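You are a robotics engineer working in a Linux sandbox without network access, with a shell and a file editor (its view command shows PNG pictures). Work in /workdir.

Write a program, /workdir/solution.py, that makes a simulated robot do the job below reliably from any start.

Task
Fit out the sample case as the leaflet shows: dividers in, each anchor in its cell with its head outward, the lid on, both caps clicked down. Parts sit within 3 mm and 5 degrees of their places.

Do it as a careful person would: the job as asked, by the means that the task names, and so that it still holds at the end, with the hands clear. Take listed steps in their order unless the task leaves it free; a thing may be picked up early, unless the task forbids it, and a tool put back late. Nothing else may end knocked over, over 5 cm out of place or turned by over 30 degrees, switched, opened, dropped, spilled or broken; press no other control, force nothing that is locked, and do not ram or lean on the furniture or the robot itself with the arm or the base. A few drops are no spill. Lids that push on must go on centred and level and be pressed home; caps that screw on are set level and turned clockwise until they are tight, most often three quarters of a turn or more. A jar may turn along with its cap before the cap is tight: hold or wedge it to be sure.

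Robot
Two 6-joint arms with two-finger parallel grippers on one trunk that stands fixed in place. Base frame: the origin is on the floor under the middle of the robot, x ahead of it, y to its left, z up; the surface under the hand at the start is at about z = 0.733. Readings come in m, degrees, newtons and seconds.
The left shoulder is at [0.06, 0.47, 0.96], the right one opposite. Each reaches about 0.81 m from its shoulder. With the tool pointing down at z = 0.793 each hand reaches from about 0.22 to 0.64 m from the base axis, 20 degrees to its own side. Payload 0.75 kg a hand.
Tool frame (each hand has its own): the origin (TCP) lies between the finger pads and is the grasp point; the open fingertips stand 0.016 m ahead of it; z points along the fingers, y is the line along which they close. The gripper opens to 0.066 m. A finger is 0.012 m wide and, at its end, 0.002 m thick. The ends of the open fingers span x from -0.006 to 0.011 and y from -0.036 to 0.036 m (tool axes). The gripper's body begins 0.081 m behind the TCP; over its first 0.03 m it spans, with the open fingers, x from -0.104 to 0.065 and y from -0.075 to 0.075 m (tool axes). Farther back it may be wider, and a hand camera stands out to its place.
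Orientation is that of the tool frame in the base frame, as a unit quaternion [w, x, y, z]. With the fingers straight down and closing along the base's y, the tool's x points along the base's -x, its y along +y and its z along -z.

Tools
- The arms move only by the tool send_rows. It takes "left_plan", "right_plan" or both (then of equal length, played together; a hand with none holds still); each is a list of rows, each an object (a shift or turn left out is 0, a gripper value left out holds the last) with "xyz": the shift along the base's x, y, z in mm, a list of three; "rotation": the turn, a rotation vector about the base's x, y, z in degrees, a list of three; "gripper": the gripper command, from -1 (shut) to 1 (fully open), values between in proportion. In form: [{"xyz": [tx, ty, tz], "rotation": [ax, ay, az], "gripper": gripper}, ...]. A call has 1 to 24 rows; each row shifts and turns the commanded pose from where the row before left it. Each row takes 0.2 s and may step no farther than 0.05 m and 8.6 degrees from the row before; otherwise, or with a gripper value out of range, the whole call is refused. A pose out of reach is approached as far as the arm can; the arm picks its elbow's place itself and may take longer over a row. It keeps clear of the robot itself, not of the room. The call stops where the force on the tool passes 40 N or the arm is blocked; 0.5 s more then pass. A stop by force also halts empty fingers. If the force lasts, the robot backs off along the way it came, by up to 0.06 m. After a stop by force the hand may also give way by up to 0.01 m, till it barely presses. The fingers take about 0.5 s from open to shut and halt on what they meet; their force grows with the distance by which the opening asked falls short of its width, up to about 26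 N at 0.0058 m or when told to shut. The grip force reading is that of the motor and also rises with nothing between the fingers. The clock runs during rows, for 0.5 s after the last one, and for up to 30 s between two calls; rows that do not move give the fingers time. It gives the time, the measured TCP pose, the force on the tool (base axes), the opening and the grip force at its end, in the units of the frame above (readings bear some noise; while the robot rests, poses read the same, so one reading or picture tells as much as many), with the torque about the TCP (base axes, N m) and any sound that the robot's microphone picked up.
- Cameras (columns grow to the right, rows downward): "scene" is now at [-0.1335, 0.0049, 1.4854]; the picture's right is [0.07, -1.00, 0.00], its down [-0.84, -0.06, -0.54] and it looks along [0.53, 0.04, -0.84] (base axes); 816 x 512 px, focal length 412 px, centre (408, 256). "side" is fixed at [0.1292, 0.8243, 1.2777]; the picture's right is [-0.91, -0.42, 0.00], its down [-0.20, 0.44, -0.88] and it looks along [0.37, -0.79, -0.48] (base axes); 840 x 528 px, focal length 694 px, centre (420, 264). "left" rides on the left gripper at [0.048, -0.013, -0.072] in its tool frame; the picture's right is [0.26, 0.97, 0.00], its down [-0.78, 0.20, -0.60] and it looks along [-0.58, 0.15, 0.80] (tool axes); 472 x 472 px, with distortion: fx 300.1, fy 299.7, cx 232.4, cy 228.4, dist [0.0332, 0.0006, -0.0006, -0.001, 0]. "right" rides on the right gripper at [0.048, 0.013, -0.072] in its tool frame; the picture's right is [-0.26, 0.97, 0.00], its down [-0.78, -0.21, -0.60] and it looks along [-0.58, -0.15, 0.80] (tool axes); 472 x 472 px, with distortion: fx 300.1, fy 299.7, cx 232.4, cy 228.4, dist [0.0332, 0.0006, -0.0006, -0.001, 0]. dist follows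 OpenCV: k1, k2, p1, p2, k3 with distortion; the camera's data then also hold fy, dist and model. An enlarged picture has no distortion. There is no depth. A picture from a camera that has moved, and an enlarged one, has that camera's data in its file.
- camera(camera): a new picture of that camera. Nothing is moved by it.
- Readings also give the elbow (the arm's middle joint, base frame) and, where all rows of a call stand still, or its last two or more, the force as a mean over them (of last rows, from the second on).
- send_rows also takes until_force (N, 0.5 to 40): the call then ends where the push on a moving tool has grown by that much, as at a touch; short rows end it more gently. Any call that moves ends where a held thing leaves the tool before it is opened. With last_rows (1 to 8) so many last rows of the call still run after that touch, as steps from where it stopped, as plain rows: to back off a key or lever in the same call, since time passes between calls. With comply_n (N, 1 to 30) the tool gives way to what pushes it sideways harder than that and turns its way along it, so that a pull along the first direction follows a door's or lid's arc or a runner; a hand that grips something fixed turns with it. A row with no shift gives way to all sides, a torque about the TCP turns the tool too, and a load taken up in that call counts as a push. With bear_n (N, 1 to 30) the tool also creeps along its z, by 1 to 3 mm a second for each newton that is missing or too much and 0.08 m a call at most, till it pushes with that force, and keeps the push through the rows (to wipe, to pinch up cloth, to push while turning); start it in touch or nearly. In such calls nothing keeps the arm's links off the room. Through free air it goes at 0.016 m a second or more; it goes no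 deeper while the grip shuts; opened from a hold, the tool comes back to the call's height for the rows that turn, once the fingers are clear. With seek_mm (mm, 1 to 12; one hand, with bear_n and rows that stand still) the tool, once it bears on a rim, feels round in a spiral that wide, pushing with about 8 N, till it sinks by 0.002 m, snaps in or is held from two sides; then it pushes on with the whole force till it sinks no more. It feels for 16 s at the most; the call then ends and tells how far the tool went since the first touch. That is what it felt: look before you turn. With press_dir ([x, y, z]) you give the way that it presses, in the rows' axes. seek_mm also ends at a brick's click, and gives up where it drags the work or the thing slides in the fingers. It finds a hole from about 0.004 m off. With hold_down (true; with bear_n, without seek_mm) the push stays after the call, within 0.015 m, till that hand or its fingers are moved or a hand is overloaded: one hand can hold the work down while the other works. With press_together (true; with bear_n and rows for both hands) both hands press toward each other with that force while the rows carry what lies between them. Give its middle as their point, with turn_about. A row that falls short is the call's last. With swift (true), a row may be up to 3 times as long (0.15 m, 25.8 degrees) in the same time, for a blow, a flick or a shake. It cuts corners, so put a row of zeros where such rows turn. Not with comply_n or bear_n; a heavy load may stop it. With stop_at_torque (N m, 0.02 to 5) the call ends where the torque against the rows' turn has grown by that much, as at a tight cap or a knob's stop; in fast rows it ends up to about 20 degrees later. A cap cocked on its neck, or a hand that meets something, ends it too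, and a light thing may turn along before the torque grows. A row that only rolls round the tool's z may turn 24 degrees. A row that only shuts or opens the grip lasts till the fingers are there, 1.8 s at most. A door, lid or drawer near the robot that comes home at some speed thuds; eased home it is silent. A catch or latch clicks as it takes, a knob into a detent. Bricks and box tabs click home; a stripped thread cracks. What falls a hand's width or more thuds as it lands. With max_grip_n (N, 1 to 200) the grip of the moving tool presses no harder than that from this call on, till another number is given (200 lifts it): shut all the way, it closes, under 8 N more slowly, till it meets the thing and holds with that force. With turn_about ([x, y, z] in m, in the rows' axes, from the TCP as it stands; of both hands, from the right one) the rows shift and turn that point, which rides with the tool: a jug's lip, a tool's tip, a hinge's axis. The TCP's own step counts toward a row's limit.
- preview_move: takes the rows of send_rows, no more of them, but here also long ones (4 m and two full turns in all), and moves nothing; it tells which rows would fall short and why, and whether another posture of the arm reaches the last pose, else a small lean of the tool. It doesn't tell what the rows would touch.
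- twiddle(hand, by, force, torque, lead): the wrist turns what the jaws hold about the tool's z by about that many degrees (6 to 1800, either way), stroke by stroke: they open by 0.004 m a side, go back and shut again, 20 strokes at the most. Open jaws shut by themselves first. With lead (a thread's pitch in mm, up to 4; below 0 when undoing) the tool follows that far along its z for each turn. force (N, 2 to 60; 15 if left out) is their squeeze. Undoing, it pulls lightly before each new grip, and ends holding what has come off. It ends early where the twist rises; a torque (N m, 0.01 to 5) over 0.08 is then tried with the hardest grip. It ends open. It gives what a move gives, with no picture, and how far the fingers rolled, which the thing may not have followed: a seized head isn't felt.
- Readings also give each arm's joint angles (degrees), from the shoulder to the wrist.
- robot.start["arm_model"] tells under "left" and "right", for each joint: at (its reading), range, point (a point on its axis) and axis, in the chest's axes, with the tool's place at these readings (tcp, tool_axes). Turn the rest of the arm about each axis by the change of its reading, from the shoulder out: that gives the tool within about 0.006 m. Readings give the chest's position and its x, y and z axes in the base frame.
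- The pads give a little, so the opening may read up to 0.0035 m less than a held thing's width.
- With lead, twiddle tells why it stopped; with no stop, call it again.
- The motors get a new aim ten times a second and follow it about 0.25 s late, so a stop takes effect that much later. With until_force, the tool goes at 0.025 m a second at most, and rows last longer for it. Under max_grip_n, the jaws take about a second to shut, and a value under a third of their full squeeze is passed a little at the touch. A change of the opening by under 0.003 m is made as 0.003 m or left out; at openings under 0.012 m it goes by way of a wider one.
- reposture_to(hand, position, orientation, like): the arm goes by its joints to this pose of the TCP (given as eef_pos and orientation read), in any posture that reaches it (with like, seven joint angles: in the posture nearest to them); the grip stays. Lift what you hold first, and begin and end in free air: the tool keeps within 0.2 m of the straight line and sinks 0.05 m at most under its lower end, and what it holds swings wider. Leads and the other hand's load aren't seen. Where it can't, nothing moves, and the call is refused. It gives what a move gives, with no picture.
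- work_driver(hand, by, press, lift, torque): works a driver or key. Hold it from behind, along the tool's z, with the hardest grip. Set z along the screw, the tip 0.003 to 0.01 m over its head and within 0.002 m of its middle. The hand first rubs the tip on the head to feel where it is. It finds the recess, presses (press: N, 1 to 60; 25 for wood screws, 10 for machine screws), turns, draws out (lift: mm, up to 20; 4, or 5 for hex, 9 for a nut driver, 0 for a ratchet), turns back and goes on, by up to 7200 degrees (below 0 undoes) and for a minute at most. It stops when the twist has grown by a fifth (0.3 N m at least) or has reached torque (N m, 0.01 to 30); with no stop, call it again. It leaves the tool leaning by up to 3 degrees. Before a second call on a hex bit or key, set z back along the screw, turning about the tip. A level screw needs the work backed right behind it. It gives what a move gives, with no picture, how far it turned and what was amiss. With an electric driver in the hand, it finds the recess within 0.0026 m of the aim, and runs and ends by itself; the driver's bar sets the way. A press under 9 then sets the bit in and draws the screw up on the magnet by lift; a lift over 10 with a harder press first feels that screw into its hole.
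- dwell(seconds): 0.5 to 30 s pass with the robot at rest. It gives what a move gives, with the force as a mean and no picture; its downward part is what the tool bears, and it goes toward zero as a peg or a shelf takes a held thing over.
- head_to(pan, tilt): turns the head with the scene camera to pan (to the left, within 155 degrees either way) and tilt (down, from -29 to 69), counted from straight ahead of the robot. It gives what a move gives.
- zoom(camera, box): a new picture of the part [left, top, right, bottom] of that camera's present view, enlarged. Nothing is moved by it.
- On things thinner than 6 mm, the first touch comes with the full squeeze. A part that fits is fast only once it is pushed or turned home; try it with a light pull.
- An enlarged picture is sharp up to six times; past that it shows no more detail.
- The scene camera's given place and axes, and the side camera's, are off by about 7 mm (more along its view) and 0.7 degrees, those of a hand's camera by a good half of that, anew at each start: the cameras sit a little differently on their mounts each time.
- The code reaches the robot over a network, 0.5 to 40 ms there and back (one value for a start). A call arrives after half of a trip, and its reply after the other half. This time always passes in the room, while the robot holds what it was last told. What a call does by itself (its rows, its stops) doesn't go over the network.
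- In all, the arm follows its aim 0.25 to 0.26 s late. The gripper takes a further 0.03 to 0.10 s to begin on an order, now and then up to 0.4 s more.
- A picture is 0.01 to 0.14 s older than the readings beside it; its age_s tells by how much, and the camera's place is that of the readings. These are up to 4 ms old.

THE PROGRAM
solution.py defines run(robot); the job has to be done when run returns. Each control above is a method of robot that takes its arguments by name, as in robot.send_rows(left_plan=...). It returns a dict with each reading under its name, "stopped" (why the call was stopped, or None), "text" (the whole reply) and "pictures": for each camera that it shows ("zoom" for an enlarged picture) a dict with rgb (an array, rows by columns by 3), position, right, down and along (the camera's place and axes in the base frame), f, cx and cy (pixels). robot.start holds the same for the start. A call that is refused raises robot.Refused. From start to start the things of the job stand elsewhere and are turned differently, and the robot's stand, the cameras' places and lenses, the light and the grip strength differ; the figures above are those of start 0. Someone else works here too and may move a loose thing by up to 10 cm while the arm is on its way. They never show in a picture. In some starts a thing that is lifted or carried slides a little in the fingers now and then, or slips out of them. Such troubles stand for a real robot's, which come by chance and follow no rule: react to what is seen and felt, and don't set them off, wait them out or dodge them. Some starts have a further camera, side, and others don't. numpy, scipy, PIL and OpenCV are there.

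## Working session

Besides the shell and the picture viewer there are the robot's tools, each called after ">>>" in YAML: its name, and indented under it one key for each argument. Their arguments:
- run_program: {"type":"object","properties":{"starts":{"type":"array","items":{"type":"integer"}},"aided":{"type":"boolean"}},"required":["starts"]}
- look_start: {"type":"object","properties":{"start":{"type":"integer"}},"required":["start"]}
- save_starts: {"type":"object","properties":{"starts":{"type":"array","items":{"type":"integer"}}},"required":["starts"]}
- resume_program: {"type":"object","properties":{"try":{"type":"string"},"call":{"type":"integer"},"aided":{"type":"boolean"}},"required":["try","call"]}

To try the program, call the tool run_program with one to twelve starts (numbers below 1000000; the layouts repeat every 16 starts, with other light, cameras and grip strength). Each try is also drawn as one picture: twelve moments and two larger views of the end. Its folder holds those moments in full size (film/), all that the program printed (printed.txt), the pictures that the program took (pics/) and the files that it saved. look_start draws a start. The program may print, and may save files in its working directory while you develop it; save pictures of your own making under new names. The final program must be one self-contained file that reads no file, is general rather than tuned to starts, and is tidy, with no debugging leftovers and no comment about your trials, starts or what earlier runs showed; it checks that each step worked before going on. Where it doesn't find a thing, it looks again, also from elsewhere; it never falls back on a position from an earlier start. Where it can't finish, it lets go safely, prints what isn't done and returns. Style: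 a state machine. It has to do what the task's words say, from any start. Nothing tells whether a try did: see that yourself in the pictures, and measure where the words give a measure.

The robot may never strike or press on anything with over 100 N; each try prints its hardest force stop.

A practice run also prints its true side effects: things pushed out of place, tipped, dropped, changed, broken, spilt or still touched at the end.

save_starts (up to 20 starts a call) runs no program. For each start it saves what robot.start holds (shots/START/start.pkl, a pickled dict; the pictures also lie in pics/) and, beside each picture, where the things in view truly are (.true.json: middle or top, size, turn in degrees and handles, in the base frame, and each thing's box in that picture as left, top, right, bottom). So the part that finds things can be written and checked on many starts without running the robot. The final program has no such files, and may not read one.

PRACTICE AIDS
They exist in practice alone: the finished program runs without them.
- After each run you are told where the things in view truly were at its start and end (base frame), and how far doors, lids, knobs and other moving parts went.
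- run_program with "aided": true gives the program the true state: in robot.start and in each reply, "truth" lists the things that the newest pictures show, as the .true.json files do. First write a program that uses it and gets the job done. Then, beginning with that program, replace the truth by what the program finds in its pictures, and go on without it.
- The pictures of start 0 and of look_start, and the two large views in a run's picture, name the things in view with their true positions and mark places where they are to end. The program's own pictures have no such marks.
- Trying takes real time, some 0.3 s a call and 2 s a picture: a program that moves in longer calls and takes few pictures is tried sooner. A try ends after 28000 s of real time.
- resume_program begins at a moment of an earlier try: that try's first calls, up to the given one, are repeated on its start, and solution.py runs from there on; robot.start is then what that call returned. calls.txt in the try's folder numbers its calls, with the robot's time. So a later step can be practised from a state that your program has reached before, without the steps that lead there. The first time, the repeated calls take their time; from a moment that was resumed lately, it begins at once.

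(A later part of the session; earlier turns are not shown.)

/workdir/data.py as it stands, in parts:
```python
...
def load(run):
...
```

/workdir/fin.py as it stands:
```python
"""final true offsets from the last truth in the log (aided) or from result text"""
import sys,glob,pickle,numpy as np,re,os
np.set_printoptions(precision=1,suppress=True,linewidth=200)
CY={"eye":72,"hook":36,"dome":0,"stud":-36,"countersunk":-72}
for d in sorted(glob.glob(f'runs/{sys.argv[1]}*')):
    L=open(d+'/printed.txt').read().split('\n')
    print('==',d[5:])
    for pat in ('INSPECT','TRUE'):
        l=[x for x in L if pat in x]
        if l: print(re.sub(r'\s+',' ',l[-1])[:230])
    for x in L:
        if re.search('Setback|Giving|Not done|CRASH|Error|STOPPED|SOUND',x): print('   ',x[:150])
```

>>> run_program:
  starts: [193,194,195,196,199,201,202,204,205,206,207,208]
  aided: true

```text
start 193: the program ran to its end; ended at 1731 s after 1198 calls; force stops 0; side effects: none; picture: runs/059_start193/film.png
truly, at the start (base frame, m): wooden sample case middle [0.553, 0.057, 0.754], turned -91.0 degrees; red cross divider middle [0.34, -0.237, 0.752], turned -105.0 degrees; white long divider middle [0.365, -0.244, 0.752], turned -105.0 degrees; white long divider middle [0.39, -0.251, 0.752], turned -105.0 degrees; white long divider middle [0.415, -0.257, 0.752], turned -105.0 degrees; white long divider middle [0.44, -0.264, 0.752], turned -105.0 degrees; gold countersunk anchor middle [0.544, 0.451, 0.738], turned 94.0 degrees; gold stud anchor middle [0.404, 0.188, 0.739], turned 90.0 degrees; gold dome anchor middle [0.692, 0.426, 0.739], turned -109.0 degrees; gold hook anchor middle [0.481, 0.267, 0.74], turned 96.0 degrees; gold eye anchor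 middle [0.342, 0.422, 0.74], turned 122.0 degrees; silver countersunk anchor middle [0.422, 0.405, 0.738], turned -94.0 degrees; silver stud anchor middle [0.638, 0.288, 0.739], turned 106.0 degrees; silver dome anchor middle [0.341, 0.236, 0.739], turned -73.0 degrees; silver hook anchor middle [0.572, 0.309, 0.74], turned -93.0 degrees; silver eye anchor middle [0.486, 0.453, 0.74], turned 106.0 degrees
truly, at the end (base frame, m): wooden sample case middle [0.343, 0.025, 0.754], turned -92.0 degrees; red cross divider middle [0.343, 0.025, 0.749], turned 178.0 degrees; white long divider middle [0.289, 0.027, 0.749], turned -92.0 degrees; white long divider middle [0.325, 0.026, 0.749], turned -92.0 degrees; white long divider middle [0.361, 0.025, 0.749], turned -92.0 degrees; white long divider middle [0.397, 0.024, 0.749], turned -92.0 degrees; gold countersunk anchor middle [0.273, 0.083, 0.745], turned 98.0 degrees; gold stud anchor middle [0.309, 0.081, 0.745], turned 162.0 degrees; gold dome anchor middle [0.345, 0.079, 0.746], turned 5.0 degrees; gold hook anchor middle [0.38, 0.078, 0.746], turned -1.0 degrees; gold eye anchor middle [0.417, 0.079, 0.746], turned 123.0 degrees; silver countersunk anchor middle [0.269, -0.027, 0.745], turned -92.0 degrees; silver stud anchor middle [0.303, -0.029, 0.745], turned -7.0 degrees; silver dome anchor middle [0.341, -0.03, 0.746], turned -114.0 degrees; silver hook anchor middle [0.377, -0.032, 0.746], turned 178.0 degrees; silver eye anchor middle [0.413, -0.034, 0.746], turned -104.0 degrees

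start 194: the program ran to its end; ended at 1808 s after 1237 calls; force stops 0; side effects: none; picture: runs/059_start194/film.png
truly, at the start (base frame, m): wooden sample case middle [0.572, -0.121, 0.752], turned 11.0 degrees; red cross divider middle [0.324, -0.388, 0.75], turned -104.0 degrees; white long divider middle [0.349, -0.394, 0.75], turned -104.0 degrees; white long divider middle [0.374, -0.4, 0.75], turned -104.0 degrees; white long divider middle [0.4, -0.407, 0.75], turned -104.0 degrees; white long divider middle [0.425, -0.413, 0.75], turned -104.0 degrees; gold countersunk anchor middle [0.71, 0.149, 0.736], turned 82.0 degrees; gold stud anchor middle [0.467, 0.099, 0.737], turned 77.0 degrees; gold dome anchor middle [0.622, 0.296, 0.737], turned -80.0 degrees; gold hook anchor middle [0.537, 0.13, 0.738], turned 73.0 degrees; gold eye anchor middle [0.38, 0.29, 0.738], turned 79.0 degrees; silver countersunk anchor middle [0.476, 0.295, 0.736], turned -95.0 degrees; silver stud anchor middle [0.651, 0.12, 0.737], turned 91.0 degrees; silver dome anchor middle [0.394, 0.144, 0.737], turned -107.0 degrees; silver hook anchor middle [0.602, 0.132, 0.738], turned -97.0 degrees; silver eye anchor middle [0.53, 0.279, 0.738], turned 68.0 degrees
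truly, at the end (base frame, m): wooden sample case middle [0.37, 0.037, 0.752], turned 83.0 degrees; red cross divider middle [0.37, 0.037, 0.747], turned -7.0 degrees; white long divider middle [0.316, 0.043, 0.747], turned -97.0 degrees; white long divider middle [0.353, 0.039, 0.747], turned -97.0 degrees; white long divider middle [0.388, 0.035, 0.747], turned -97.0 degrees; white long divider middle [0.424, 0.031, 0.747], turned -97.0 degrees; gold countersunk anchor middle [0.435, -0.026, 0.743], turned -12.0 degrees; gold stud anchor middle [0.399, -0.022, 0.743], turned -89.0 degrees; gold dome anchor middle [0.362, -0.017, 0.743], turned -43.0 degrees; gold hook anchor middle [0.328, -0.014, 0.744], turned 173.0 degrees; gold eye anchor middle [0.292, -0.009, 0.744], turned -54.0 degrees; silver countersunk anchor middle [0.448, 0.084, 0.743], turned 83.0 degrees; silver stud anchor middle [0.412, 0.088, 0.743], turned 167.0 degrees; silver dome anchor middle [0.374, 0.092, 0.743], turned 10.0 degrees; silver hook anchor middle [0.34, 0.096, 0.743], turned -6.0 degrees; silver eye anchor middle [0.305, 0.1, 0.744], turned 86.0 degrees

start 195: the program ran to its end; ended at 1989 s after 754 calls; force stops 0; side effects: none; picture: runs/059_start195/film.png
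truly, at the start (base frame, m): wooden sample case middle [0.385, -0.505, 0.746], turned -136.0 degrees; red cross divider middle [-0.006, -0.611, 0.745], turned -112.0 degrees; white long divider middle [0.018, -0.62, 0.745], turned -112.0 degrees; white long divider middle [0.042, -0.63, 0.745], turned -112.0 degrees; white long divider middle [0.066, -0.64, 0.745], turned -112.0 degrees; white long divider middle [0.091, -0.65, 0.745], turned -112.0 degrees; gold countersunk anchor middle [0.634, -0.218, 0.731], turned 46.0 degrees; gold stud anchor middle [0.404, -0.273, 0.731], turned 23.0 degrees; gold dome anchor middle [0.644, -0.412, 0.732], turned -145.0 degrees; gold hook anchor middle [0.509, -0.258, 0.732], turned 50.0 degrees; gold eye anchor middle [0.513, -0.085, 0.732], turned 47.0 degrees; silver countersunk anchor middle [0.532, -0.139, 0.731], turned -124.0 degrees; silver stud anchor middle [0.6, -0.377, 0.731], turned 49.0 degrees; silver dome anchor middle [0.364, -0.199, 0.732], turned -135.0 degrees; silver hook anchor middle [0.571, -0.319, 0.732], turned -121.0 degrees; silver eye anchor middle [0.588, -0.168, 0.732], turned 57.0 degrees
truly, at the end (base frame, m): wooden sample case middle [0.385, -0.505, 0.746], turned -136.0 degrees; red cross divider middle [-0.006, -0.611, 0.745], turned -112.0 degrees; white long divider middle [0.018, -0.62, 0.745], turned -112.0 degrees; white long divider middle [0.042, -0.63, 0.745], turned -112.0 degrees; white long divider middle [0.066, -0.64, 0.745], turned -112.0 degrees; white long divider middle [0.091, -0.65, 0.745], turned -112.0 degrees; gold countersunk anchor middle [0.634, -0.218, 0.731], turned 46.0 degrees; gold stud anchor middle [0.404, -0.273, 0.731], turned 23.0 degrees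; gold dome anchor middle [0.644, -0.412, 0.732], turned -145.0 degrees; gold hook anchor middle [0.509, -0.258, 0.732], turned 50.0 degrees; gold eye anchor middle [0.513, -0.085, 0.732], turned 47.0 degrees; silver countersunk anchor middle [0.532, -0.139, 0.731], turned -124.0 degrees; silver stud anchor middle [0.6, -0.377, 0.731], turned 49.0 degrees; silver dome anchor middle [0.364, -0.199, 0.732], turned -135.0 degrees; silver hook anchor middle [0.571, -0.319, 0.732], turned -121.0 degrees; silver eye anchor middle [0.588, -0.168, 0.732], turned 57.0 degrees

start 196: the program ran to its end; ended at 1729 s after 1126 calls; force stops 0; side effects: none; picture: runs/059_start196/film.png
truly, at the start (base frame, m): wooden sample case middle [0.548, -0.027, 0.751], turned 100.0 degrees; red cross divider middle [0.389, -0.324, 0.75], turned -96.0 degrees; white long divider middle [0.415, -0.327, 0.75], turned -96.0 degrees; white long divider middle [0.441, -0.33, 0.75], turned -96.0 degrees; white long divider middle [0.467, -0.332, 0.75], turned -96.0 degrees; white long divider middle [0.493, -0.335, 0.75], turned -96.0 degrees; gold countersunk anchor middle [0.573, 0.355, 0.736], turned 80.0 degrees; gold stud anchor middle [0.47, 0.222, 0.736], turned 98.0 degrees; gold dome anchor middle [0.739, 0.365, 0.736], turned -124.0 degrees; gold hook anchor middle [0.523, 0.196, 0.737], turned 90.0 degrees; gold eye anchor middle [0.352, 0.313, 0.737], turned 88.0 degrees; silver countersunk anchor middle [0.448, 0.385, 0.736], turned -98.0 degrees; silver stud anchor middle [0.666, 0.197, 0.736], turned 95.0 degrees; silver dome anchor middle [0.377, 0.14, 0.736], turned -85.0 degrees; silver hook anchor middle [0.588, 0.203, 0.737], turned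 -103.0 degrees; silver eye anchor middle [0.5, 0.374, 0.737], turned 90.0 degrees
truly, at the end (base frame, m): wooden sample case middle [0.369, 0.027, 0.751], turned 90.0 degrees; red cross divider middle [0.369, 0.026, 0.747], turned 180.0 degrees; white long divider middle [0.315, 0.026, 0.747], turned -90.0 degrees; white long divider middle [0.352, 0.026, 0.747], turned -90.0 degrees; white long divider middle [0.387, 0.027, 0.747], turned -90.0 degrees; white long divider middle [0.424, 0.026, 0.747], turned -90.0 degrees; gold countersunk anchor middle [0.441, -0.029, 0.742], turned -90.0 degrees; gold stud anchor middle [0.405, -0.029, 0.743], turned -119.0 degrees; gold dome anchor middle [0.368, -0.028, 0.743], turned -173.0 degrees; gold hook anchor middle [0.332, -0.028, 0.743], turned 179.0 degrees; gold eye anchor middle [0.298, -0.029, 0.744], turned -73.0 degrees; silver countersunk anchor middle [0.441, 0.082, 0.742], turned 89.0 degrees; silver stud anchor middle [0.405, 0.082, 0.743], turned 173.0 degrees; silver dome anchor middle [0.37, 0.082, 0.743], turned 86.0 degrees; silver hook anchor middle [0.334, 0.081, 0.743], turned 0.0 degrees; silver eye anchor middle [0.298, 0.082, 0.744], turned 114.0 degrees

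start 199: the program ran to its end; ended at 1731 s after 1197 calls; force stops 0; side effects: none; picture: runs/059_start199/film.png
truly, at the start (base frame, m): wooden sample case middle [0.551, -0.008, 0.754], turned 84.0 degrees; red cross divider middle [0.251, -0.327, 0.753], turned -100.0 degrees; white long divider middle [0.276, -0.332, 0.753], turned -100.0 degrees; white long divider middle [0.302, -0.337, 0.753], turned -100.0 degrees; white long divider middle [0.327, -0.341, 0.753], turned -100.0 degrees; white long divider middle [0.353, -0.346, 0.753], turned -100.0 degrees; gold countersunk anchor middle [0.556, 0.351, 0.739], turned 73.0 degrees; gold stud anchor middle [0.403, 0.199, 0.739], turned 84.0 degrees; gold dome anchor middle [0.672, 0.346, 0.739], turned -112.0 degrees; gold hook anchor middle [0.458, 0.212, 0.74], turned 86.0 degrees; gold eye anchor middle [0.33, 0.272, 0.74], turned 107.0 degrees; silver countersunk anchor middle [0.434, 0.336, 0.739], turned -113.0 degrees; silver stud anchor middle [0.644, 0.21, 0.739], turned 63.0 degrees; silver dome anchor middle [0.326, 0.153, 0.739], turned -73.0 degrees; silver hook anchor middle [0.568, 0.205, 0.74], turned -86.0 degrees; silver eye anchor middle [0.497, 0.359, 0.74], turned 80.0 degrees
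truly, at the end (base frame, m): wooden sample case middle [0.35, 0.042, 0.754], turned 84.0 degrees; red cross divider middle [0.35, 0.042, 0.75], turned -6.0 degrees; white long divider middle [0.297, 0.048, 0.75], turned -96.0 degrees; white long divider middle [0.333, 0.044, 0.75], turned -96.0 degrees; white long divider middle [0.368, 0.04, 0.75], turned -96.0 degrees; white long divider middle [0.404, 0.037, 0.75], turned -96.0 degrees; gold countersunk anchor middle [0.416, -0.02, 0.745], turned -82.0 degrees; gold stud anchor middle [0.38, -0.017, 0.746], turned -125.0 degrees; gold dome anchor middle [0.344, -0.012, 0.746], turned -180.0 degrees; gold hook anchor middle [0.308, -0.009, 0.746], turned 174.0 degrees; gold eye anchor middle [0.274, -0.006, 0.747], turned -137.0 degrees; silver countersunk anchor middle [0.427, 0.09, 0.745], turned 84.0 degrees; silver stud anchor middle [0.391, 0.092, 0.745], turned 168.0 degrees; silver dome anchor middle [0.356, 0.098, 0.746], turned 87.0 degrees; silver hook anchor middle [0.319, 0.1, 0.746], turned -6.0 degrees; silver eye anchor middle [0.285, 0.105, 0.747], turned 88.0 degrees

start 201: the program ran to its end; ended at 1682 s after 1153 calls; force stops 0; side effects: none; picture: runs/059_start201/film.png
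truly, at the start (base frame, m): wooden sample case middle [0.464, 0.019, 0.754], turned -87.0 degrees; red cross divider middle [0.295, -0.313, 0.752], turned -91.0 degrees; white long divider middle [0.321, -0.313, 0.752], turned -91.0 degrees; white long divider middle [0.347, -0.314, 0.752], turned -91.0 degrees; white long divider middle [0.373, -0.314, 0.752], turned -91.0 degrees; white long divider middle [0.399, -0.314, 0.752], turned -91.0 degrees; gold countersunk anchor middle [0.588, 0.348, 0.738], turned 99.0 degrees; gold stud anchor middle [0.342, 0.225, 0.739], turned 96.0 degrees; gold dome anchor middle [0.655, 0.364, 0.739], turned -95.0 degrees; gold hook anchor middle [0.416, 0.243, 0.74], turned 97.0 degrees; gold eye anchor middle [0.339, 0.366, 0.74], turned 91.0 degrees; silver countersunk anchor middle [0.229, 0.305, 0.738], turned -90.0 degrees; silver stud anchor middle [0.6, 0.221, 0.739], turned 114.0 degrees; silver dome anchor middle [0.291, 0.202, 0.739], turned -81.0 degrees; silver hook anchor middle [0.472, 0.228, 0.74], turned -85.0 degrees; silver eye anchor middle [0.518, 0.294, 0.74], turned 97.0 degrees
truly, at the end (base frame, m): wooden sample case middle [0.352, 0.028, 0.754], turned -87.0 degrees; red cross divider middle [0.352, 0.028, 0.749], turned 3.0 degrees; white long divider middle [0.298, 0.025, 0.749], turned -87.0 degrees; white long divider middle [0.334, 0.027, 0.749], turned -87.0 degrees; white long divider middle [0.37, 0.029, 0.749], turned -87.0 degrees; white long divider middle [0.406, 0.031, 0.749], turned -87.0 degrees; gold countersunk anchor middle [0.276, 0.08, 0.745], turned 23.0 degrees; gold stud anchor middle [0.314, 0.081, 0.745], turned 92.0 degrees; gold dome anchor middle [0.348, 0.083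, 0.745], turned 8.0 degrees; gold hook anchor middle [0.386, 0.085, 0.746], turned 3.0 degrees; gold eye anchor middle [0.421, 0.087, 0.746], turned 68.0 degrees; silver countersunk anchor middle [0.283, -0.031, 0.745], turned -2.0 degrees; silver stud anchor middle [0.32, -0.029, 0.745], turned -3.0 degrees; silver dome anchor middle [0.356, -0.027, 0.745], turned -88.0 degrees; silver hook anchor middle [0.39, -0.025, 0.746], turned -178.0 degrees; silver eye anchor middle [0.426, -0.024, 0.746], turned -81.0 degrees

start 202: the program ran to its end; ended at 1679 s after 1143 calls; force stops 0; side effects: none; picture: runs/059_start202/film.png
truly, at the start (base frame, m): wooden sample case middle [0.477, 0.011, 0.749], turned -97.0 degrees; red cross divider middle [0.252, -0.318, 0.747], turned -84.0 degrees; white long divider middle [0.278, -0.315, 0.747], turned -84.0 degrees; white long divider middle [0.304, -0.312, 0.747], turned -84.0 degrees; white long divider middle [0.329, -0.309, 0.747], turned -84.0 degrees; white long divider middle [0.355, -0.306, 0.747], turned -84.0 degrees; gold countersunk anchor middle [0.552, 0.37, 0.733], turned 97.0 degrees; gold stud anchor middle [0.297, 0.148, 0.734], turned 72.0 degrees; gold dome anchor middle [0.695, 0.27, 0.734], turned -76.0 degrees; gold hook anchor middle [0.47, 0.244, 0.735], turned 97.0 degrees; gold eye anchor middle [0.345, 0.419, 0.735], turned 80.0 degrees; silver countersunk anchor middle [0.443, 0.401, 0.733], turned -86.0 degrees; silver stud anchor middle [0.614, 0.208, 0.734], turned 62.0 degrees; silver dome anchor middle [0.332, 0.269, 0.734], turned -99.0 degrees; silver hook anchor middle [0.55, 0.207, 0.735], turned -98.0 degrees; silver eye anchor middle [0.494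, 0.37, 0.735], turned 83.0 degrees
truly, at the end (base frame, m): wooden sample case middle [0.347, 0.026, 0.749], turned -87.0 degrees; red cross divider middle [0.347, 0.026, 0.744], turned -177.0 degrees; white long divider middle [0.293, 0.023, 0.744], turned -87.0 degrees; white long divider middle [0.329, 0.025, 0.744], turned -87.0 degrees; white long divider middle [0.364, 0.027, 0.744], turned -87.0 degrees; white long divider middle [0.4, 0.029, 0.744], turned -87.0 degrees; gold countersunk anchor middle [0.273, 0.077, 0.74], turned 141.0 degrees; gold stud anchor middle [0.306, 0.08, 0.74], turned 96.0 degrees; gold dome anchor middle [0.344, 0.081, 0.74], turned 19.0 degrees; gold hook anchor middle [0.38, 0.084, 0.741], turned 3.0 degrees; gold eye anchor middle [0.415, 0.086, 0.741], turned 105.0 degrees; silver countersunk anchor middle [0.279, -0.034, 0.74], turned -87.0 degrees; silver stud anchor middle [0.314, -0.032, 0.74], turned -3.0 degrees; silver dome anchor middle [0.35, -0.03, 0.74], turned -87.0 degrees; silver hook anchor middle [0.387, -0.027, 0.741], turned -177.0 degrees; silver eye anchor middle [0.422, -0.025, 0.741], turned -97.0 degrees

start 204: the program ran to its end; ended at 1800 s after 1208 calls; force stops 0; side effects: none; picture: runs/059_start204/film.png
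truly, at the start (base frame, m): wooden sample case middle [0.446, -0.032, 0.748], turned -92.0 degrees; red cross divider middle [0.282, -0.378, 0.747], turned -90.0 degrees; white long divider middle [0.308, -0.378, 0.747], turned -90.0 degrees; white long divider middle [0.334, -0.377, 0.747], turned -90.0 degrees; white long divider middle [0.36, -0.377, 0.747], turned -90.0 degrees; white long divider middle [0.386, -0.377, 0.747], turned -90.0 degrees; gold countersunk anchor middle [0.478, 0.313, 0.733], turned 92.0 degrees; gold stud anchor middle [0.319, 0.189, 0.733], turned 97.0 degrees; gold dome anchor middle [0.534, 0.353, 0.733], turned -102.0 degrees; gold hook anchor middle [0.392, 0.178, 0.734], turned 75.0 degrees; gold eye anchor middle [0.298, 0.319, 0.734], turned 99.0 degrees; silver countersunk anchor middle [0.377, 0.337, 0.733], turned -83.0 degrees; silver stud anchor middle [0.544, 0.231, 0.733], turned 94.0 degrees; silver dome anchor middle [0.251, 0.121, 0.733], turned -89.0 degrees; silver hook anchor middle [0.498, 0.196, 0.734], turned -86.0 degrees; silver eye anchor middle [0.423, 0.314, 0.734], turned 92.0 degrees
truly, at the end (base frame, m): wooden sample case middle [0.354, 0.038, 0.748], turned -92.0 degrees; red cross divider middle [0.354, 0.038, 0.744], turned -2.0 degrees; white long divider middle [0.3, 0.041, 0.744], turned -92.0 degrees; white long divider middle [0.336, 0.039, 0.744], turned -92.0 degrees; white long divider middle [0.372, 0.037, 0.744], turned -92.0 degrees; white long divider middle [0.408, 0.036, 0.744], turned -92.0 degrees; gold countersunk anchor middle [0.284, 0.096, 0.739], turned 43.0 degrees; gold stud anchor middle [0.321, 0.096, 0.74], turned 150.0 degrees; gold dome anchor middle [0.357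, 0.094, 0.74], turned 86.0 degrees; gold hook anchor middle [0.393, 0.092, 0.74], turned -3.0 degrees; gold eye anchor middle [0.427, 0.091, 0.741], turned 49.0 degrees; silver countersunk anchor middle [0.28, -0.014, 0.739], turned -93.0 degrees; silver stud anchor middle [0.315, -0.016, 0.74], turned -63.0 degrees; silver dome anchor middle [0.353, -0.017, 0.739], turned -92.0 degrees; silver hook anchor middle [0.387, -0.019, 0.74], turned 178.0 degrees; silver eye anchor middle [0.423, -0.021, 0.74], turned -94.0 degrees

start 205: the program ran to its end; ended at 1586 s after 1057 calls; force stops 0; side effects: none; picture: runs/059_start205/film.png
truly, at the start (base frame, m): wooden sample case middle [0.598, 0.027, 0.76], turned -80.0 degrees; red cross divider middle [0.375, -0.292, 0.759], turned -87.0 degrees; white long divider middle [0.401, -0.29, 0.759], turned -87.0 degrees; white long divider middle [0.427, -0.289, 0.759], turned -87.0 degrees; white long divider middle [0.453, -0.288, 0.759], turned -87.0 degrees; white long divider middle [0.479, -0.286, 0.759], turned -87.0 degrees; gold countersunk anchor middle [0.584, 0.39, 0.745], turned 93.0 degrees; gold stud anchor middle [0.47, 0.274, 0.745], turned 91.0 degrees; gold dome anchor middle [0.701, 0.325, 0.745], turned -69.0 degrees; gold hook anchor middle [0.524, 0.27, 0.746], turned 96.0 degrees; gold eye anchor middle [0.386, 0.396, 0.746], turned 111.0 degrees; silver countersunk anchor middle [0.444, 0.391, 0.745], turned -89.0 degrees; silver stud anchor middle [0.624, 0.267, 0.745], turned 89.0 degrees; silver dome anchor middle [0.408, 0.208, 0.745], turned -77.0 degrees; silver hook anchor middle [0.573, 0.252, 0.746], turned -88.0 degrees; silver eye anchor middle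 [0.517, 0.396, 0.746], turned 81.0 degrees
truly, at the end (base frame, m): wooden sample case middle [0.379, 0.037, 0.76], turned -90.0 degrees; red cross divider middle [0.379, 0.037, 0.756], turned 0.0 degrees; white long divider middle [0.325, 0.037, 0.756], turned -90.0 degrees; white long divider middle [0.362, 0.037, 0.756], turned -90.0 degrees; white long divider middle [0.397, 0.037, 0.756], turned -90.0 degrees; white long divider middle [0.433, 0.037, 0.756], turned -90.0 degrees; gold countersunk anchor middle [0.308, 0.093, 0.751], turned 116.0 degrees; gold stud anchor middle [0.344, 0.093, 0.752], turned 123.0 degrees; gold dome anchor middle [0.377, 0.092, 0.752], turned 5.0 degrees; gold hook anchor middle [0.415, 0.092, 0.752], turned 0.0 degrees; gold eye anchor middle [0.451, 0.093, 0.753], turned 90.0 degrees; silver countersunk anchor middle [0.308, -0.018, 0.751], turned -89.0 degrees; silver stud anchor middle [0.342, -0.018, 0.752], turned -5.0 degrees; silver dome anchor middle [0.379, -0.018, 0.752], turned -103.0 degrees; silver hook anchor middle [0.415, -0.018, 0.752], turned 180.0 degrees; silver eye anchor middle [0.452, -0.017, 0.753], turned -88.0 degrees

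start 206: the program ran to its end; ended at 1715 s after 1122 calls; force stops 0; side effects: none; picture: runs/059_start206/film.png
truly, at the start (base frame, m): wooden sample case middle [0.452, 0.015, 0.76], turned -94.0 degrees; red cross divider middle [0.27, -0.268, 0.759], turned -91.0 degrees; white long divider middle [0.296, -0.268, 0.759], turned -91.0 degrees; white long divider middle [0.322, -0.268, 0.759], turned -91.0 degrees; white long divider middle [0.348, -0.269, 0.759], turned -91.0 degrees; white long divider middle [0.374, -0.269, 0.759], turned -91.0 degrees; gold countersunk anchor middle [0.52, 0.416, 0.745], turned 81.0 degrees; gold stud anchor middle [0.372, 0.239, 0.745], turned 90.0 degrees; gold dome anchor middle [0.605, 0.364, 0.745], turned -126.0 degrees; gold hook anchor middle [0.445, 0.233, 0.746], turned 76.0 degrees; gold eye anchor middle [0.313, 0.277, 0.746], turned 105.0 degrees; silver countersunk anchor middle [0.374, 0.384, 0.745], turned -93.0 degrees; silver stud anchor middle [0.617, 0.124, 0.745], turned 90.0 degrees; silver dome anchor middle [0.287, 0.124, 0.745], turned -106.0 degrees; silver hook anchor middle [0.516, 0.295, 0.746], turned -75.0 degrees; silver eye anchor middle [0.44, 0.39, 0.746], turned 92.0 degrees
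truly, at the end (base frame, m): wooden sample case middle [0.357, 0.031, 0.76], turned -93.0 degrees; red cross divider middle [0.357, 0.031, 0.756], turned -3.0 degrees; white long divider middle [0.303, 0.034, 0.756], turned -93.0 degrees; white long divider middle [0.339, 0.032, 0.756], turned -93.0 degrees; white long divider middle [0.375, 0.029, 0.756], turned -93.0 degrees; white long divider middle [0.41, 0.028, 0.756], turned -93.0 degrees; gold countersunk anchor middle [0.288, 0.09, 0.751], turned 49.0 degrees; gold stud anchor middle [0.324, 0.088, 0.752], turned 87.0 degrees; gold dome anchor middle [0.36, 0.086, 0.752], turned 136.0 degrees; gold hook anchor middle [0.395, 0.084, 0.752], turned -3.0 degrees; gold eye anchor middle [0.431, 0.082, 0.753], turned 110.0 degrees; silver countersunk anchor middle [0.282, -0.02, 0.751], turned -45.0 degrees; silver stud anchor middle [0.318, -0.022, 0.752], turned -9.0 degrees; silver dome anchor middle [0.354, -0.025, 0.752], turned -90.0 degrees; silver hook anchor middle [0.389, -0.026, 0.752], turned 176.0 degrees; silver eye anchor middle [0.425, -0.03, 0.753], turned -69.0 degrees

start 207: the program ran to its end; ended at 1690 s after 1153 calls; force stops 0; side effects: none; picture: runs/059_start207/film.png
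truly, at the start (base frame, m): wooden sample case middle [0.478, 0.074, 0.764], turned 5.0 degrees; red cross divider middle [0.339, -0.258, 0.763], turned -55.0 degrees; white long divider middle [0.36, -0.243, 0.763], turned -55.0 degrees; white long divider middle [0.382, -0.228, 0.763], turned -55.0 degrees; white long divider middle [0.403, -0.213, 0.763], turned -55.0 degrees; white long divider middle [0.424, -0.198, 0.763], turned -55.0 degrees; gold countersunk anchor middle [0.48, 0.434, 0.749], turned 88.0 degrees; gold stud anchor middle [0.378, 0.315, 0.749], turned 102.0 degrees; gold dome anchor middle [0.639, 0.352, 0.749], turned -107.0 degrees; gold hook anchor middle [0.44, 0.252, 0.75], turned 94.0 degrees; gold eye anchor middle [0.254, 0.412, 0.75], turned 94.0 degrees; silver countersunk anchor middle [0.363, 0.441, 0.749], turned -96.0 degrees; silver stud anchor middle [0.56, 0.26, 0.749], turned 93.0 degrees; silver dome anchor middle [0.316, 0.293, 0.749], turned -72.0 degrees; silver hook anchor middle [0.487, 0.264, 0.75], turned -84.0 degrees; silver eye anchor middle [0.426, 0.439, 0.75], turned 99.0 degrees
truly, at the end (base frame, m): wooden sample case middle [0.364, 0.043, 0.764], turned 26.0 degrees; red cross divider middle [0.364, 0.043, 0.76], turned -64.0 degrees; white long divider middle [0.388, -0.006, 0.76], turned 26.0 degrees; white long divider middle [0.372, 0.027, 0.76], turned 26.0 degrees; white long divider middle [0.357, 0.059, 0.76], turned 26.0 degrees; white long divider middle [0.341, 0.091, 0.76], turned 26.0 degrees; gold countersunk anchor middle [0.345, -0.045, 0.755], turned -103.0 degrees; gold stud anchor middle [0.33, -0.011, 0.755], turned -155.0 degrees; gold dome anchor middle [0.314, 0.019,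 0.756], turned -144.0 degrees; gold hook anchor middle [0.298, 0.053, 0.756], turned 116.0 degrees; gold eye anchor middle [0.283, 0.085, 0.757], turned -135.0 degrees; silver countersunk anchor middle [0.445, 0.002, 0.755], turned -17.0 degrees; silver stud anchor middle [0.429, 0.034, 0.756], turned 30.0 degrees; silver dome anchor middle [0.414, 0.067, 0.756], turned 33.0 degrees; silver hook anchor middle [0.398, 0.099, 0.756], turned -64.0 degrees; silver eye anchor middle [0.383, 0.13, 0.757], turned 61.0 degrees

start 208: the program ran to its end; ended at 1821 s after 1264 calls; force stops 0; side effects: none; picture: runs/059_start208/film.png
truly, at the start (base frame, m): wooden sample case middle [0.49, -0.068, 0.754], turned -92.0 degrees; red cross divider middle [0.301, -0.331, 0.753], turned -108.0 degrees; white long divider middle [0.326, -0.339, 0.753], turned -108.0 degrees; white long divider middle [0.35, -0.347, 0.753], turned -108.0 degrees; white long divider middle [0.375, -0.355, 0.753], turned -108.0 degrees; white long divider middle [0.4, -0.363, 0.753], turned -108.0 degrees; gold countersunk anchor middle [0.51, 0.314, 0.739], turned 81.0 degrees; gold stud anchor middle [0.335, 0.171, 0.739], turned 117.0 degrees; gold dome anchor middle [0.705, 0.206, 0.739], turned -52.0 degrees; gold hook anchor middle [0.431, 0.142, 0.74], turned 107.0 degrees; gold eye anchor middle [0.298, 0.288, 0.74], turned 82.0 degrees; silver countersunk anchor middle [0.401, 0.326, 0.739], turned -91.0 degrees; silver stud anchor middle [0.6, 0.149, 0.739], turned 95.0 degrees; silver dome anchor middle [0.299, 0.05, 0.739], turned -111.0 degrees; silver hook anchor middle [0.503, 0.166, 0.74], turned -87.0 degrees; silver eye anchor middle [0.45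, 0.301, 0.74], turned 87.0 degrees
truly, at the end (base frame, m): wooden sample case middle [0.353, 0.031, 0.754], turned -92.0 degrees; red cross divider middle [0.353, 0.031, 0.75], turned 178.0 degrees; white long divider middle [0.299, 0.033, 0.75], turned -92.0 degrees; white long divider middle [0.335, 0.031, 0.75], turned -92.0 degrees; white long divider middle [0.371, 0.03, 0.75], turned -92.0 degrees; white long divider middle [0.407, 0.029, 0.75], turned -92.0 degrees; gold countersunk anchor middle [0.283, 0.089, 0.745], turned 75.0 degrees; gold stud anchor middle [0.319, 0.086, 0.746], turned 93.0 degrees; gold dome anchor middle [0.354, 0.087, 0.746], turned 4.0 degrees; gold hook anchor middle [0.391, 0.085, 0.746], turned -2.0 degrees; gold eye anchor middle [0.427, 0.084, 0.747], turned 89.0 degrees; silver countersunk anchor middle [0.279, -0.023, 0.745], turned -92.0 degrees; silver stud anchor middle [0.314, -0.023, 0.746], turned -7.0 degrees; silver dome anchor middle [0.351, -0.023, 0.746], turned -96.0 degrees; silver hook anchor middle [0.387, -0.025, 0.746], turned 178.0 degrees; silver eye anchor middle [0.423, -0.027, 0.747], turned -54.0 degrees
```

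```bash
cd /workdir; rm -rf tmp/src_059; cp -r src tmp/src_059; ./py fin.py 059 | grep -v SOUND | grep -v INSPECT | cut -c1-150 | uniq -c; grep -v "  go " runs/059_start195/printed.txt | head -30 | cut -c1-200
```

```text
      1 == 059_start193
      1 1197 1717 TRUE x [-1.5 0.8 1.5 0.7 -0. 1.5 0.8 -0.4 -0.1 -0.9] y [ 0.1 -0.9 0.1 0.1 0. 0. -0. -0.1 -2.1 -0.1]
      1 == 059_start194
      1 1236 1796 TRUE x [-0.1 -0.7 0.9 0.5 0.9 -0.4 -0.1 -0.4 0.3 0.7] y [-0.2 -0.5 1.4 0. -0.2 0.2 1. 2.7 0.5 0.3]
      1     Setback: the left hand is held back.
      1 == 059_start195
     17     Setback: the left camera does not see what it should.
      1     Giving up: could not get past the setbacks with the case.
      1     Not done: cross divider, long divider 1, long divider 2, long divider 3, long divider 4, gold eye anchor, gold hook anchor, gold dome anchor, gold
      1 == 059_start196
      1 1125 1715 TRUE x [-1. 0. 0.5 -0.5 -0.5 -0. -1. -0.5 -0.5 -0.5] y [-1. 1. 1. 0. 0. -1. -1. -1. 0. 0.]
      1 == 059_start199
      1 1196 1717 TRUE x [-0.6 -0.1 1.2 -0. 0.7 0.8 -0.6 0.8 -1.5 0.3] y [-1.4 0.4 0.3 -0. -0.1 -0.8 0.9 -0.1 0.5 0.4]
      2     Setback: the silver hook anchor has rolled on.
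      1 == 059_start201
      1 1152 1668 TRUE x [-0.3 -0.1 0.4 0.6 -0.4 0.8 -0.1 -0.3 -0.2 -0.2] y [-0. 0.9 -1.1 0.8 -1.2 -0.8 -0.8 1.1 1.1 0. ]
      1 == 059_start202
      1 1142 1666 TRUE x [-1.3 -1.2 0.4 -0.6 0.7 -0.2 0. 0.6 0.7 0.9] y [-1. -0. -0.1 -2.1 0.8 0.2 1.2 0.1 0. 1. ]
      1     Setback: the silver hook anchor has rolled on.
      1 == 059_start204
      1 1207 1787 TRUE x [-0.5 -0.3 -0.6 -1.3 -0. 1.5 0.8 -0.5 -0.1 -0.9] y [-0.9 1.1 1. 1. 0. -1. -1. 0.9 -1.1 -0.1]
      1 == 059_start205
      1 1056 1572 TRUE x [-1. 0. 0.5 -0.5 -0.5 -1. 0. -0.5 -0.5 -0.5] y [ 0. 0. -2. 1. 1. 1. 0. 0. -1. 1.]
      1 == 059_start206
      1 1121 1703 TRUE x [ 0.2 0.1 0.4 0.3 0.2 2.3 0.2 0.6 -0.5 -0.6] y [-0.8 -0.8 0.1 0.1 0. -0.9 -1.1 -0.1 -0.2 -0.2]
      1     Setback: the case is not where it was.
      1 == 059_start207
      1 1151 1674 TRUE x [ 0.7 0.1 0. 1.3 -0.2 0.2 0.1 -0. -1. -0.7] y [ 1.3 1.9 0.3 2.4 1.2 -2.1 -0.6 -0.3 -0.6 -0.4]
      1 == 059_start208
      1 1263 1807 TRUE x [-0.5 -0.3 -0.5 1.7 -0. 0.5 -0.2 -1.4 -0.1 1. ] y [ 0.1 0.1 -1. 0.1 0. -0. -0.1 -0.1 -1.1 -0.1]
      1     Setback: the silver hook anchor has rolled on.
  29   14 SURVEY missing ['rack', 'cross divider', 'long divider 1', 'long divider 2', 'long divider 3', 'long divider 4', 'lid', 'second cap'] case [ 378. -501.] -135 False -136.0
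Setback: the left camera does not see what it should.
  72  155 SURVEY missing ['rack', 'cross divider', 'long divider 1', 'long divider 2', 'long divider 3', 'long divider 4', 'lid', 'second cap'] case [ 378. -501.] -135 False -136.0
Setback: the left camera does not see what it should.
 115  276 SURVEY missing ['rack', 'cross divider', 'long divider 1', 'long divider 2', 'long divider 3', 'long divider 4', 'lid', 'second cap'] case [ 378. -501.] -135 False -136.0
Setback: the left camera does not see what it should.
 158  398 SURVEY missing ['rack', 'cross divider', 'long divider 1', 'long divider 2', 'long divider 3', 'long divider 4', 'lid', 'second cap'] case [ 378. -501.] -135 False -136.0
Setback: the left camera does not see what it should.
 201  518 SURVEY missing ['rack', 'cross divider', 'long divider 1', 'long divider 2', 'long divider 3', 'long divider 4', 'lid', 'second cap'] case [ 378. -501.] -135 False -136.0
Setback: the left camera does not see what it should.
 244  633 SURVEY missing ['rack', 'cross divider', 'long divider 1', 'long divider 2', 'long divider 3', 'long divider 4', 'lid', 'second cap'] case [ 378. -501.] -135 False -136.0
Setback: the left camera does not see what it should.
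 287  755 SURVEY missing ['rack', 'cross divider', 'long divider 1', 'long divider 2', 'long divider 3', 'long divider 4', 'lid', 'second cap'] case [ 378. -501.] -135 False -136.0
Setback: the left camera does not see what it should.
 330  876 SURVEY missing ['rack', 'cross divider', 'long divider 1', 'long divider 2', 'long divider 3', 'long divider 4', 'lid', 'second cap'] case [ 378. -501.] -135 False -136.0
Setback: the left camera does not see what it should.
 373  992 SURVEY missing ['rack', 'cross divider', 'long divider 1', 'long divider 2', 'long divider 3', 'long divider 4', 'lid', 'second cap'] case [ 378. -501.] -135 False -136.0
Setback: the left camera does not see what it should.
 416 1110 SURVEY missing ['rack', 'cross divider', 'long divider 1', 'long divider 2', 'long divider 3', 'long divider 4', 'lid', 'second cap'] case [ 378. -501.] -135 False -136.0
Setback: the left camera does not see what it should.
 459 1225 SURVEY missing ['rack', 'cross divider', 'long divider 1', 'long divider 2', 'long divider 3', 'long divider 4', 'lid', 'second cap'] case [ 378. -501.] -135 False -136.0
Setback: the left camera does not see what it should.
 502 1337 SURVEY missing ['rack', 'cross divider', 'long divider 1', 'long divider 2', 'long divider 3', 'long divider 4', 'lid', 'second cap'] case [ 378. -501.] -135 False -136.0
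Setback: the left camera does not see what it should.
 545 1447 SURVEY missing ['rack', 'cross divider', 'long divider 1', 'long divider 2', 'long divider 3', 'long divider 4', 'lid', 'second cap'] case [ 378. -501.] -135 False -136.0
Setback: the left camera does not see what it should.
 588 1553 SURVEY missing ['rack', 'cross divider', 'long divider 1', 'long divider 2', 'long divider 3', 'long divider 4', 'lid', 'second cap'] case [ 378. -501.] -135 False -136.0
Setback: the left camera does not see what it should.
 631 1661 SURVEY missing ['rack', 'cross divider', 'long divider 1', 'long divider 2', 'long divider 3', 'long divider 4', 'lid', 'second cap'] case [ 378. -501.] -135 False -136.0
Setback: the left camera does not see what it should.
```

>>> look_start:
  start: 195

```text
time: 0.0
left_eef_pos: [0.2869, -0.0147, 0.9318]
left_orientation: [-0.006, 0.003, 1.0, 0.011]
left_force: [0.2, -0.9, 0.3]
left_wrist_torque: [0.06, 0.02, 0.03]
left_finger_gap: 0.066
left_finger_force: 0.0
left_joint angles: [64.9, 40.8, 0.0, 52.5, 0.1, 88.3, 64.6]
left_elbow: [0.1618, 0.252, 1.1481]
right_eef_pos: [0.2973, -0.3639, 1.002]
right_orientation: [-0.009, -0.001, 1.0, -0.004]
right_force: [-0.7, -0.6, -0.4]
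right_wrist_torque: [-0.03, -0.01, 0.04]
right_finger_gap: 0.066
right_finger_force: 0.1
right_joint angles: [24.1, -16.8, 0.0, 118.9, 0.0, 79.0, 24.0]
right_elbow: [0.0331, -0.482, 1.2639]
chest position: [-0.0002, -0.0002, 0.96]
chest axes: [[1.0, 0.0, 0.0], [0.0, 1.0, 0.0], [0.0, 0.0, 1.0]]
head pan, tilt: [-43.8, 58.9]
pictures: runs/060_start195/pics/000_scene.png, runs/060_start195/pics/000_right.png, runs/060_start195/pics/000_left.png, runs/060_start195/pics/000_side.png
```

```bash
cd /workdir && cat > tmp/t85.py <<'E'
import pickle,glob,numpy as np
rows={}
for d in sorted(glob.glob('runs/0*_start*')):
    n=int(d.split('start')[1])
    if n in rows: continue
    try: log=pickle.load(open(d+'/log.pkl','rb'))
    except Exception as e: continue
    for l in log[:40]:
        T={t['name']:t for t in (l[2].get('truth') or [])} if isinstance(l[2],dict) else {}
        if 'wooden sample case' in T:
            rows[n]=(T['wooden sample case']['centre'],T['wooden sample case']['yaw']); break
for k in range(16):
    print(k,[(n,*[round(v*1000) for v in rows[n][0][:2]],round(rows[n][1])) for n in sorted(rows) if n%16==k])
E
./py tmp/t85.py
```

```text
0 [(0, 490, -68, -92), (112, 490, -68, -92), (128, 490, -68, -92), (144, 490, -68, -92), (176, 490, -68, -92), (192, 490, -68, -92), (208, 490, -68, -92)]
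1 [(1, 553, 57, -91), (113, 553, 57, -91), (129, 553, 57, -91), (145, 553, 57, -91), (177, 553, 57, -91), (193, 553, 57, -91)]
2 [(2, 572, -122, 11), (114, 572, -121, 11), (130, 572, -122, 11), (146, 572, -121, 11), (162, 572, -122, 11), (178, 572, -121, 11), (194, 572, -121, 11)]
3 [(3, 529, -36, -91), (115, 529, -36, -91), (131, 529, -36, -91), (147, 529, -36, -91), (163, 529, -36, -91), (179, 529, -36, -91), (195, 385, -505, -136)]
4 [(4, 548, -27, 100), (116, 548, -27, 100), (132, 548, -27, 100), (148, 548, -27, 100), (164, 548, -27, 100), (180, 548, -27, 100), (196, 548, -27, 100)]
5 [(5, 495, 10, -89), (117, 495, 10, -89), (133, 495, 10, -89), (149, 495, 10, -89), (165, 495, 10, -89), (181, 495, 10, -89)]
6 [(6, 491, 87, -74), (118, 502, -13, -74), (134, 491, 87, -74), (150, 491, 87, -74), (166, 491, 87, -74), (182, 502, -13, -74)]
7 [(7, 551, -8, 84), (119, 551, -8, 84), (135, 551, -8, 84), (151, 551, -8, 84), (167, 551, -8, 84), (183, 551, -8, 84), (199, 551, -8, 84)]
8 [(8, 515, 44, -102), (120, 515, 44, -102), (136, 515, 44, -102), (168, 513, -56, -102), (184, 515, 44, -102)]
9 [(9, 464, 19, -87), (121, 509, 74, -87), (137, 464, 19, -87), (153, 464, 19, -87), (169, 464, 19, -87), (185, 509, 74, -87), (201, 464, 19, -87)]
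10 [(10, 477, 11, -97), (122, 477, 11, -97), (138, 477, 11, -97), (154, 477, 11, -97), (170, 477, 11, -97), (186, 477, 11, -97), (202, 477, 11, -97)]
11 [(11, 547, -31, -91), (123, 547, -31, -91), (139, 547, -31, -91), (155, 547, -31, -91), (171, 547, -31, -91), (187, 547, -31, -91)]
12 [(12, 446, -32, -92), (124, 446, -32, -92), (140, 446, -32, -92), (172, 446, -32, -92), (188, 495, 20, -92), (204, 446, -32, -92)]
13 [(13, 598, 27, -80), (125, 598, 27, -80), (141, 598, 27, -80), (157, 598, 27, -80), (173, 598, 27, -80), (189, 598, 27, -80), (205, 598, 27, -80)]
14 [(14, 452, 15, -93), (126, 452, 15, -94), (142, 452, 15, -94), (174, 452, 15, -94), (190, 452, 15, -93), (206, 452, 15, -94)]
15 [(15, 478, 74, 5), (127, 478, 74, 5), (143, 478, 74, 5), (175, 478, 74, 5), (191, 478, 74, 5), (207, 478, 74, 5)]
```

View /workdir/runs/060_start195/pics/000_scene.png

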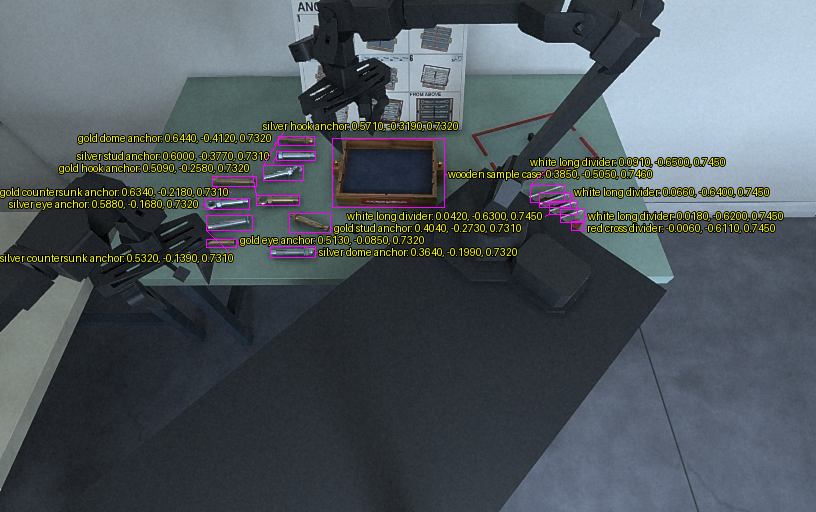

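View /workdir/runs/060_start195/pics/000_side.png

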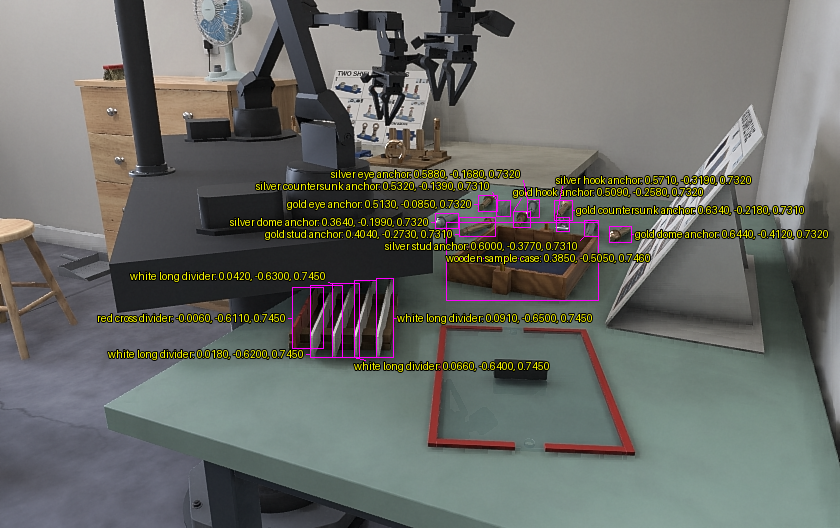

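View /workdir/runs/059_start195/film.png

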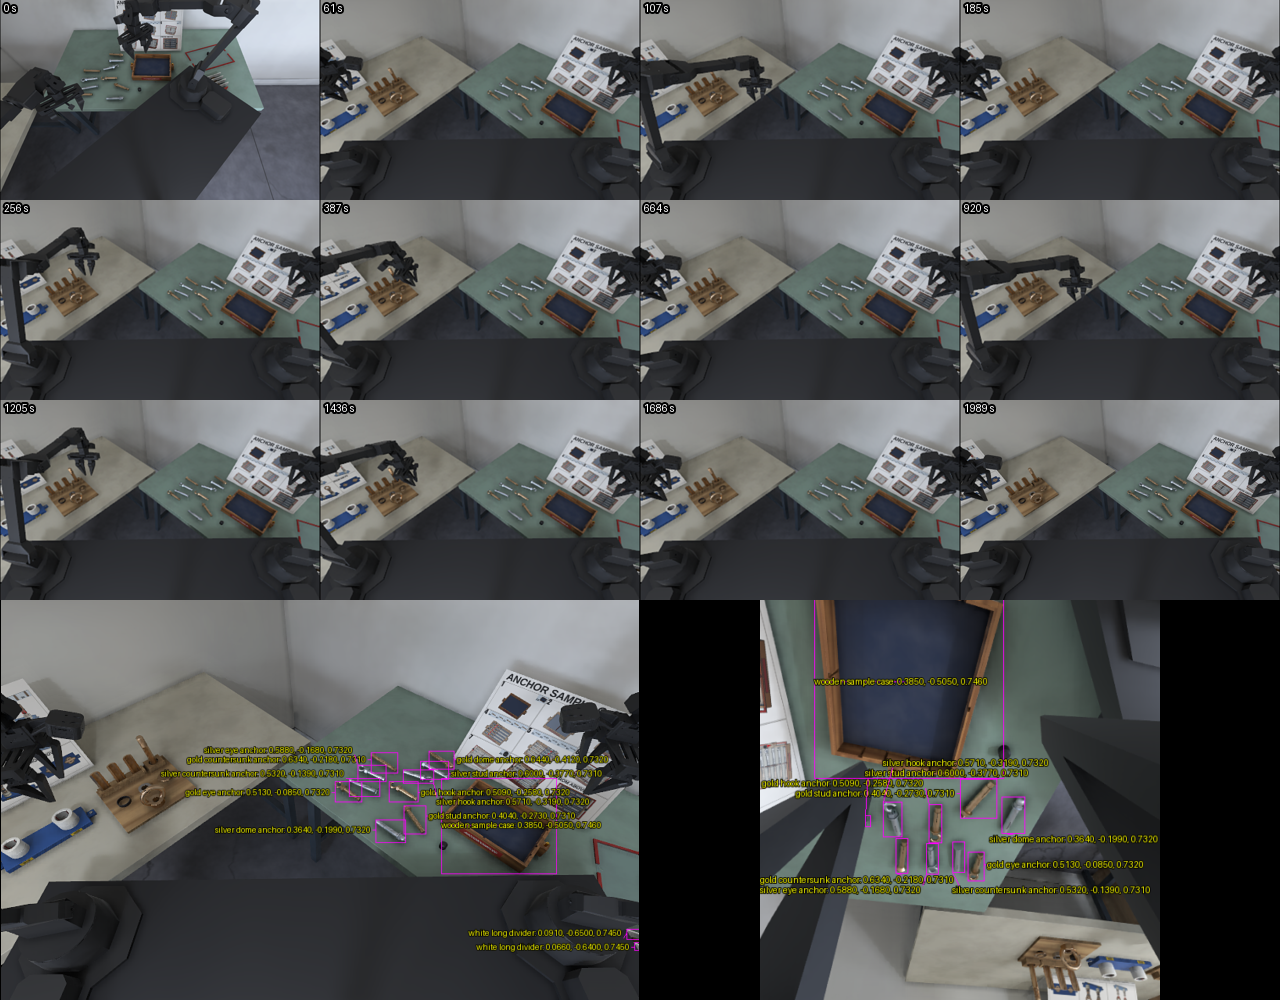

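>>> save_starts:
  starts: [5011,5027,5043,5059,5075,5091,5107,5123,5139,5155,5171,5187,5203,5219,5235,5251,5267,5283,5299,195]

```text
shots/5011: start.pkl, pics/000_scene.true.json, pics/000_right.true.json, pics/000_left.true.json, pics/000_side.true.json
shots/5027: start.pkl, pics/000_scene.true.json, pics/000_right.true.json, pics/000_left.true.json, pics/000_side.true.json
shots/5043: start.pkl, pics/000_scene.true.json, pics/000_right.true.json, pics/000_left.true.json, pics/000_side.true.json
shots/5059: start.pkl, pics/000_scene.true.json, pics/000_right.true.json, pics/000_left.true.json, pics/000_side.true.json
shots/5075: start.pkl, pics/000_scene.true.json, pics/000_right.true.json, pics/000_left.true.json, pics/000_side.true.json
shots/5091: start.pkl, pics/000_scene.true.json, pics/000_right.true.json, pics/000_left.true.json, pics/000_side.true.json
shots/5107: start.pkl, pics/000_scene.true.json, pics/000_right.true.json, pics/000_left.true.json, pics/000_side.true.json
shots/5123: start.pkl, pics/000_scene.true.json, pics/000_right.true.json, pics/000_left.true.json, pics/000_side.true.json
shots/5139: start.pkl, pics/000_scene.true.json, pics/000_right.true.json, pics/000_left.true.json, pics/000_side.true.json
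shots/5155: start.pkl, pics/000_scene.true.json, pics/000_right.true.json, pics/000_left.true.json, pics/000_side.true.json
shots/5171: start.pkl, pics/000_scene.true.json, pics/000_right.true.json, pics/000_left.true.json, pics/000_side.true.json
shots/5187: start.pkl, pics/000_scene.true.json, pics/000_right.true.json, pics/000_left.true.json, pics/000_side.true.json
shots/5203: start.pkl, pics/000_scene.true.json, pics/000_right.true.json, pics/000_left.true.json, pics/000_side.true.json
shots/5219: start.pkl, pics/000_scene.true.json, pics/000_right.true.json, pics/000_left.true.json, pics/000_side.true.json
shots/5235: start.pkl, pics/000_scene.true.json, pics/000_right.true.json, pics/000_left.true.json, pics/000_side.true.json
shots/5251: start.pkl, pics/000_scene.true.json, pics/000_right.true.json, pics/000_left.true.json, pics/000_side.true.json
shots/5267: start.pkl, pics/000_scene.true.json, pics/000_right.true.json, pics/000_left.true.json, pics/000_side.true.json
shots/5283: start.pkl, pics/000_scene.true.json, pics/000_right.true.json, pics/000_left.true.json, pics/000_side.true.json
shots/5299: start.pkl, pics/000_scene.true.json, pics/000_right.true.json, pics/000_left.true.json, pics/000_side.true.json
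shots/195: start.pkl, pics/000_scene.true.json, pics/000_right.true.json, pics/000_left.true.json, pics/000_side.true.json
```

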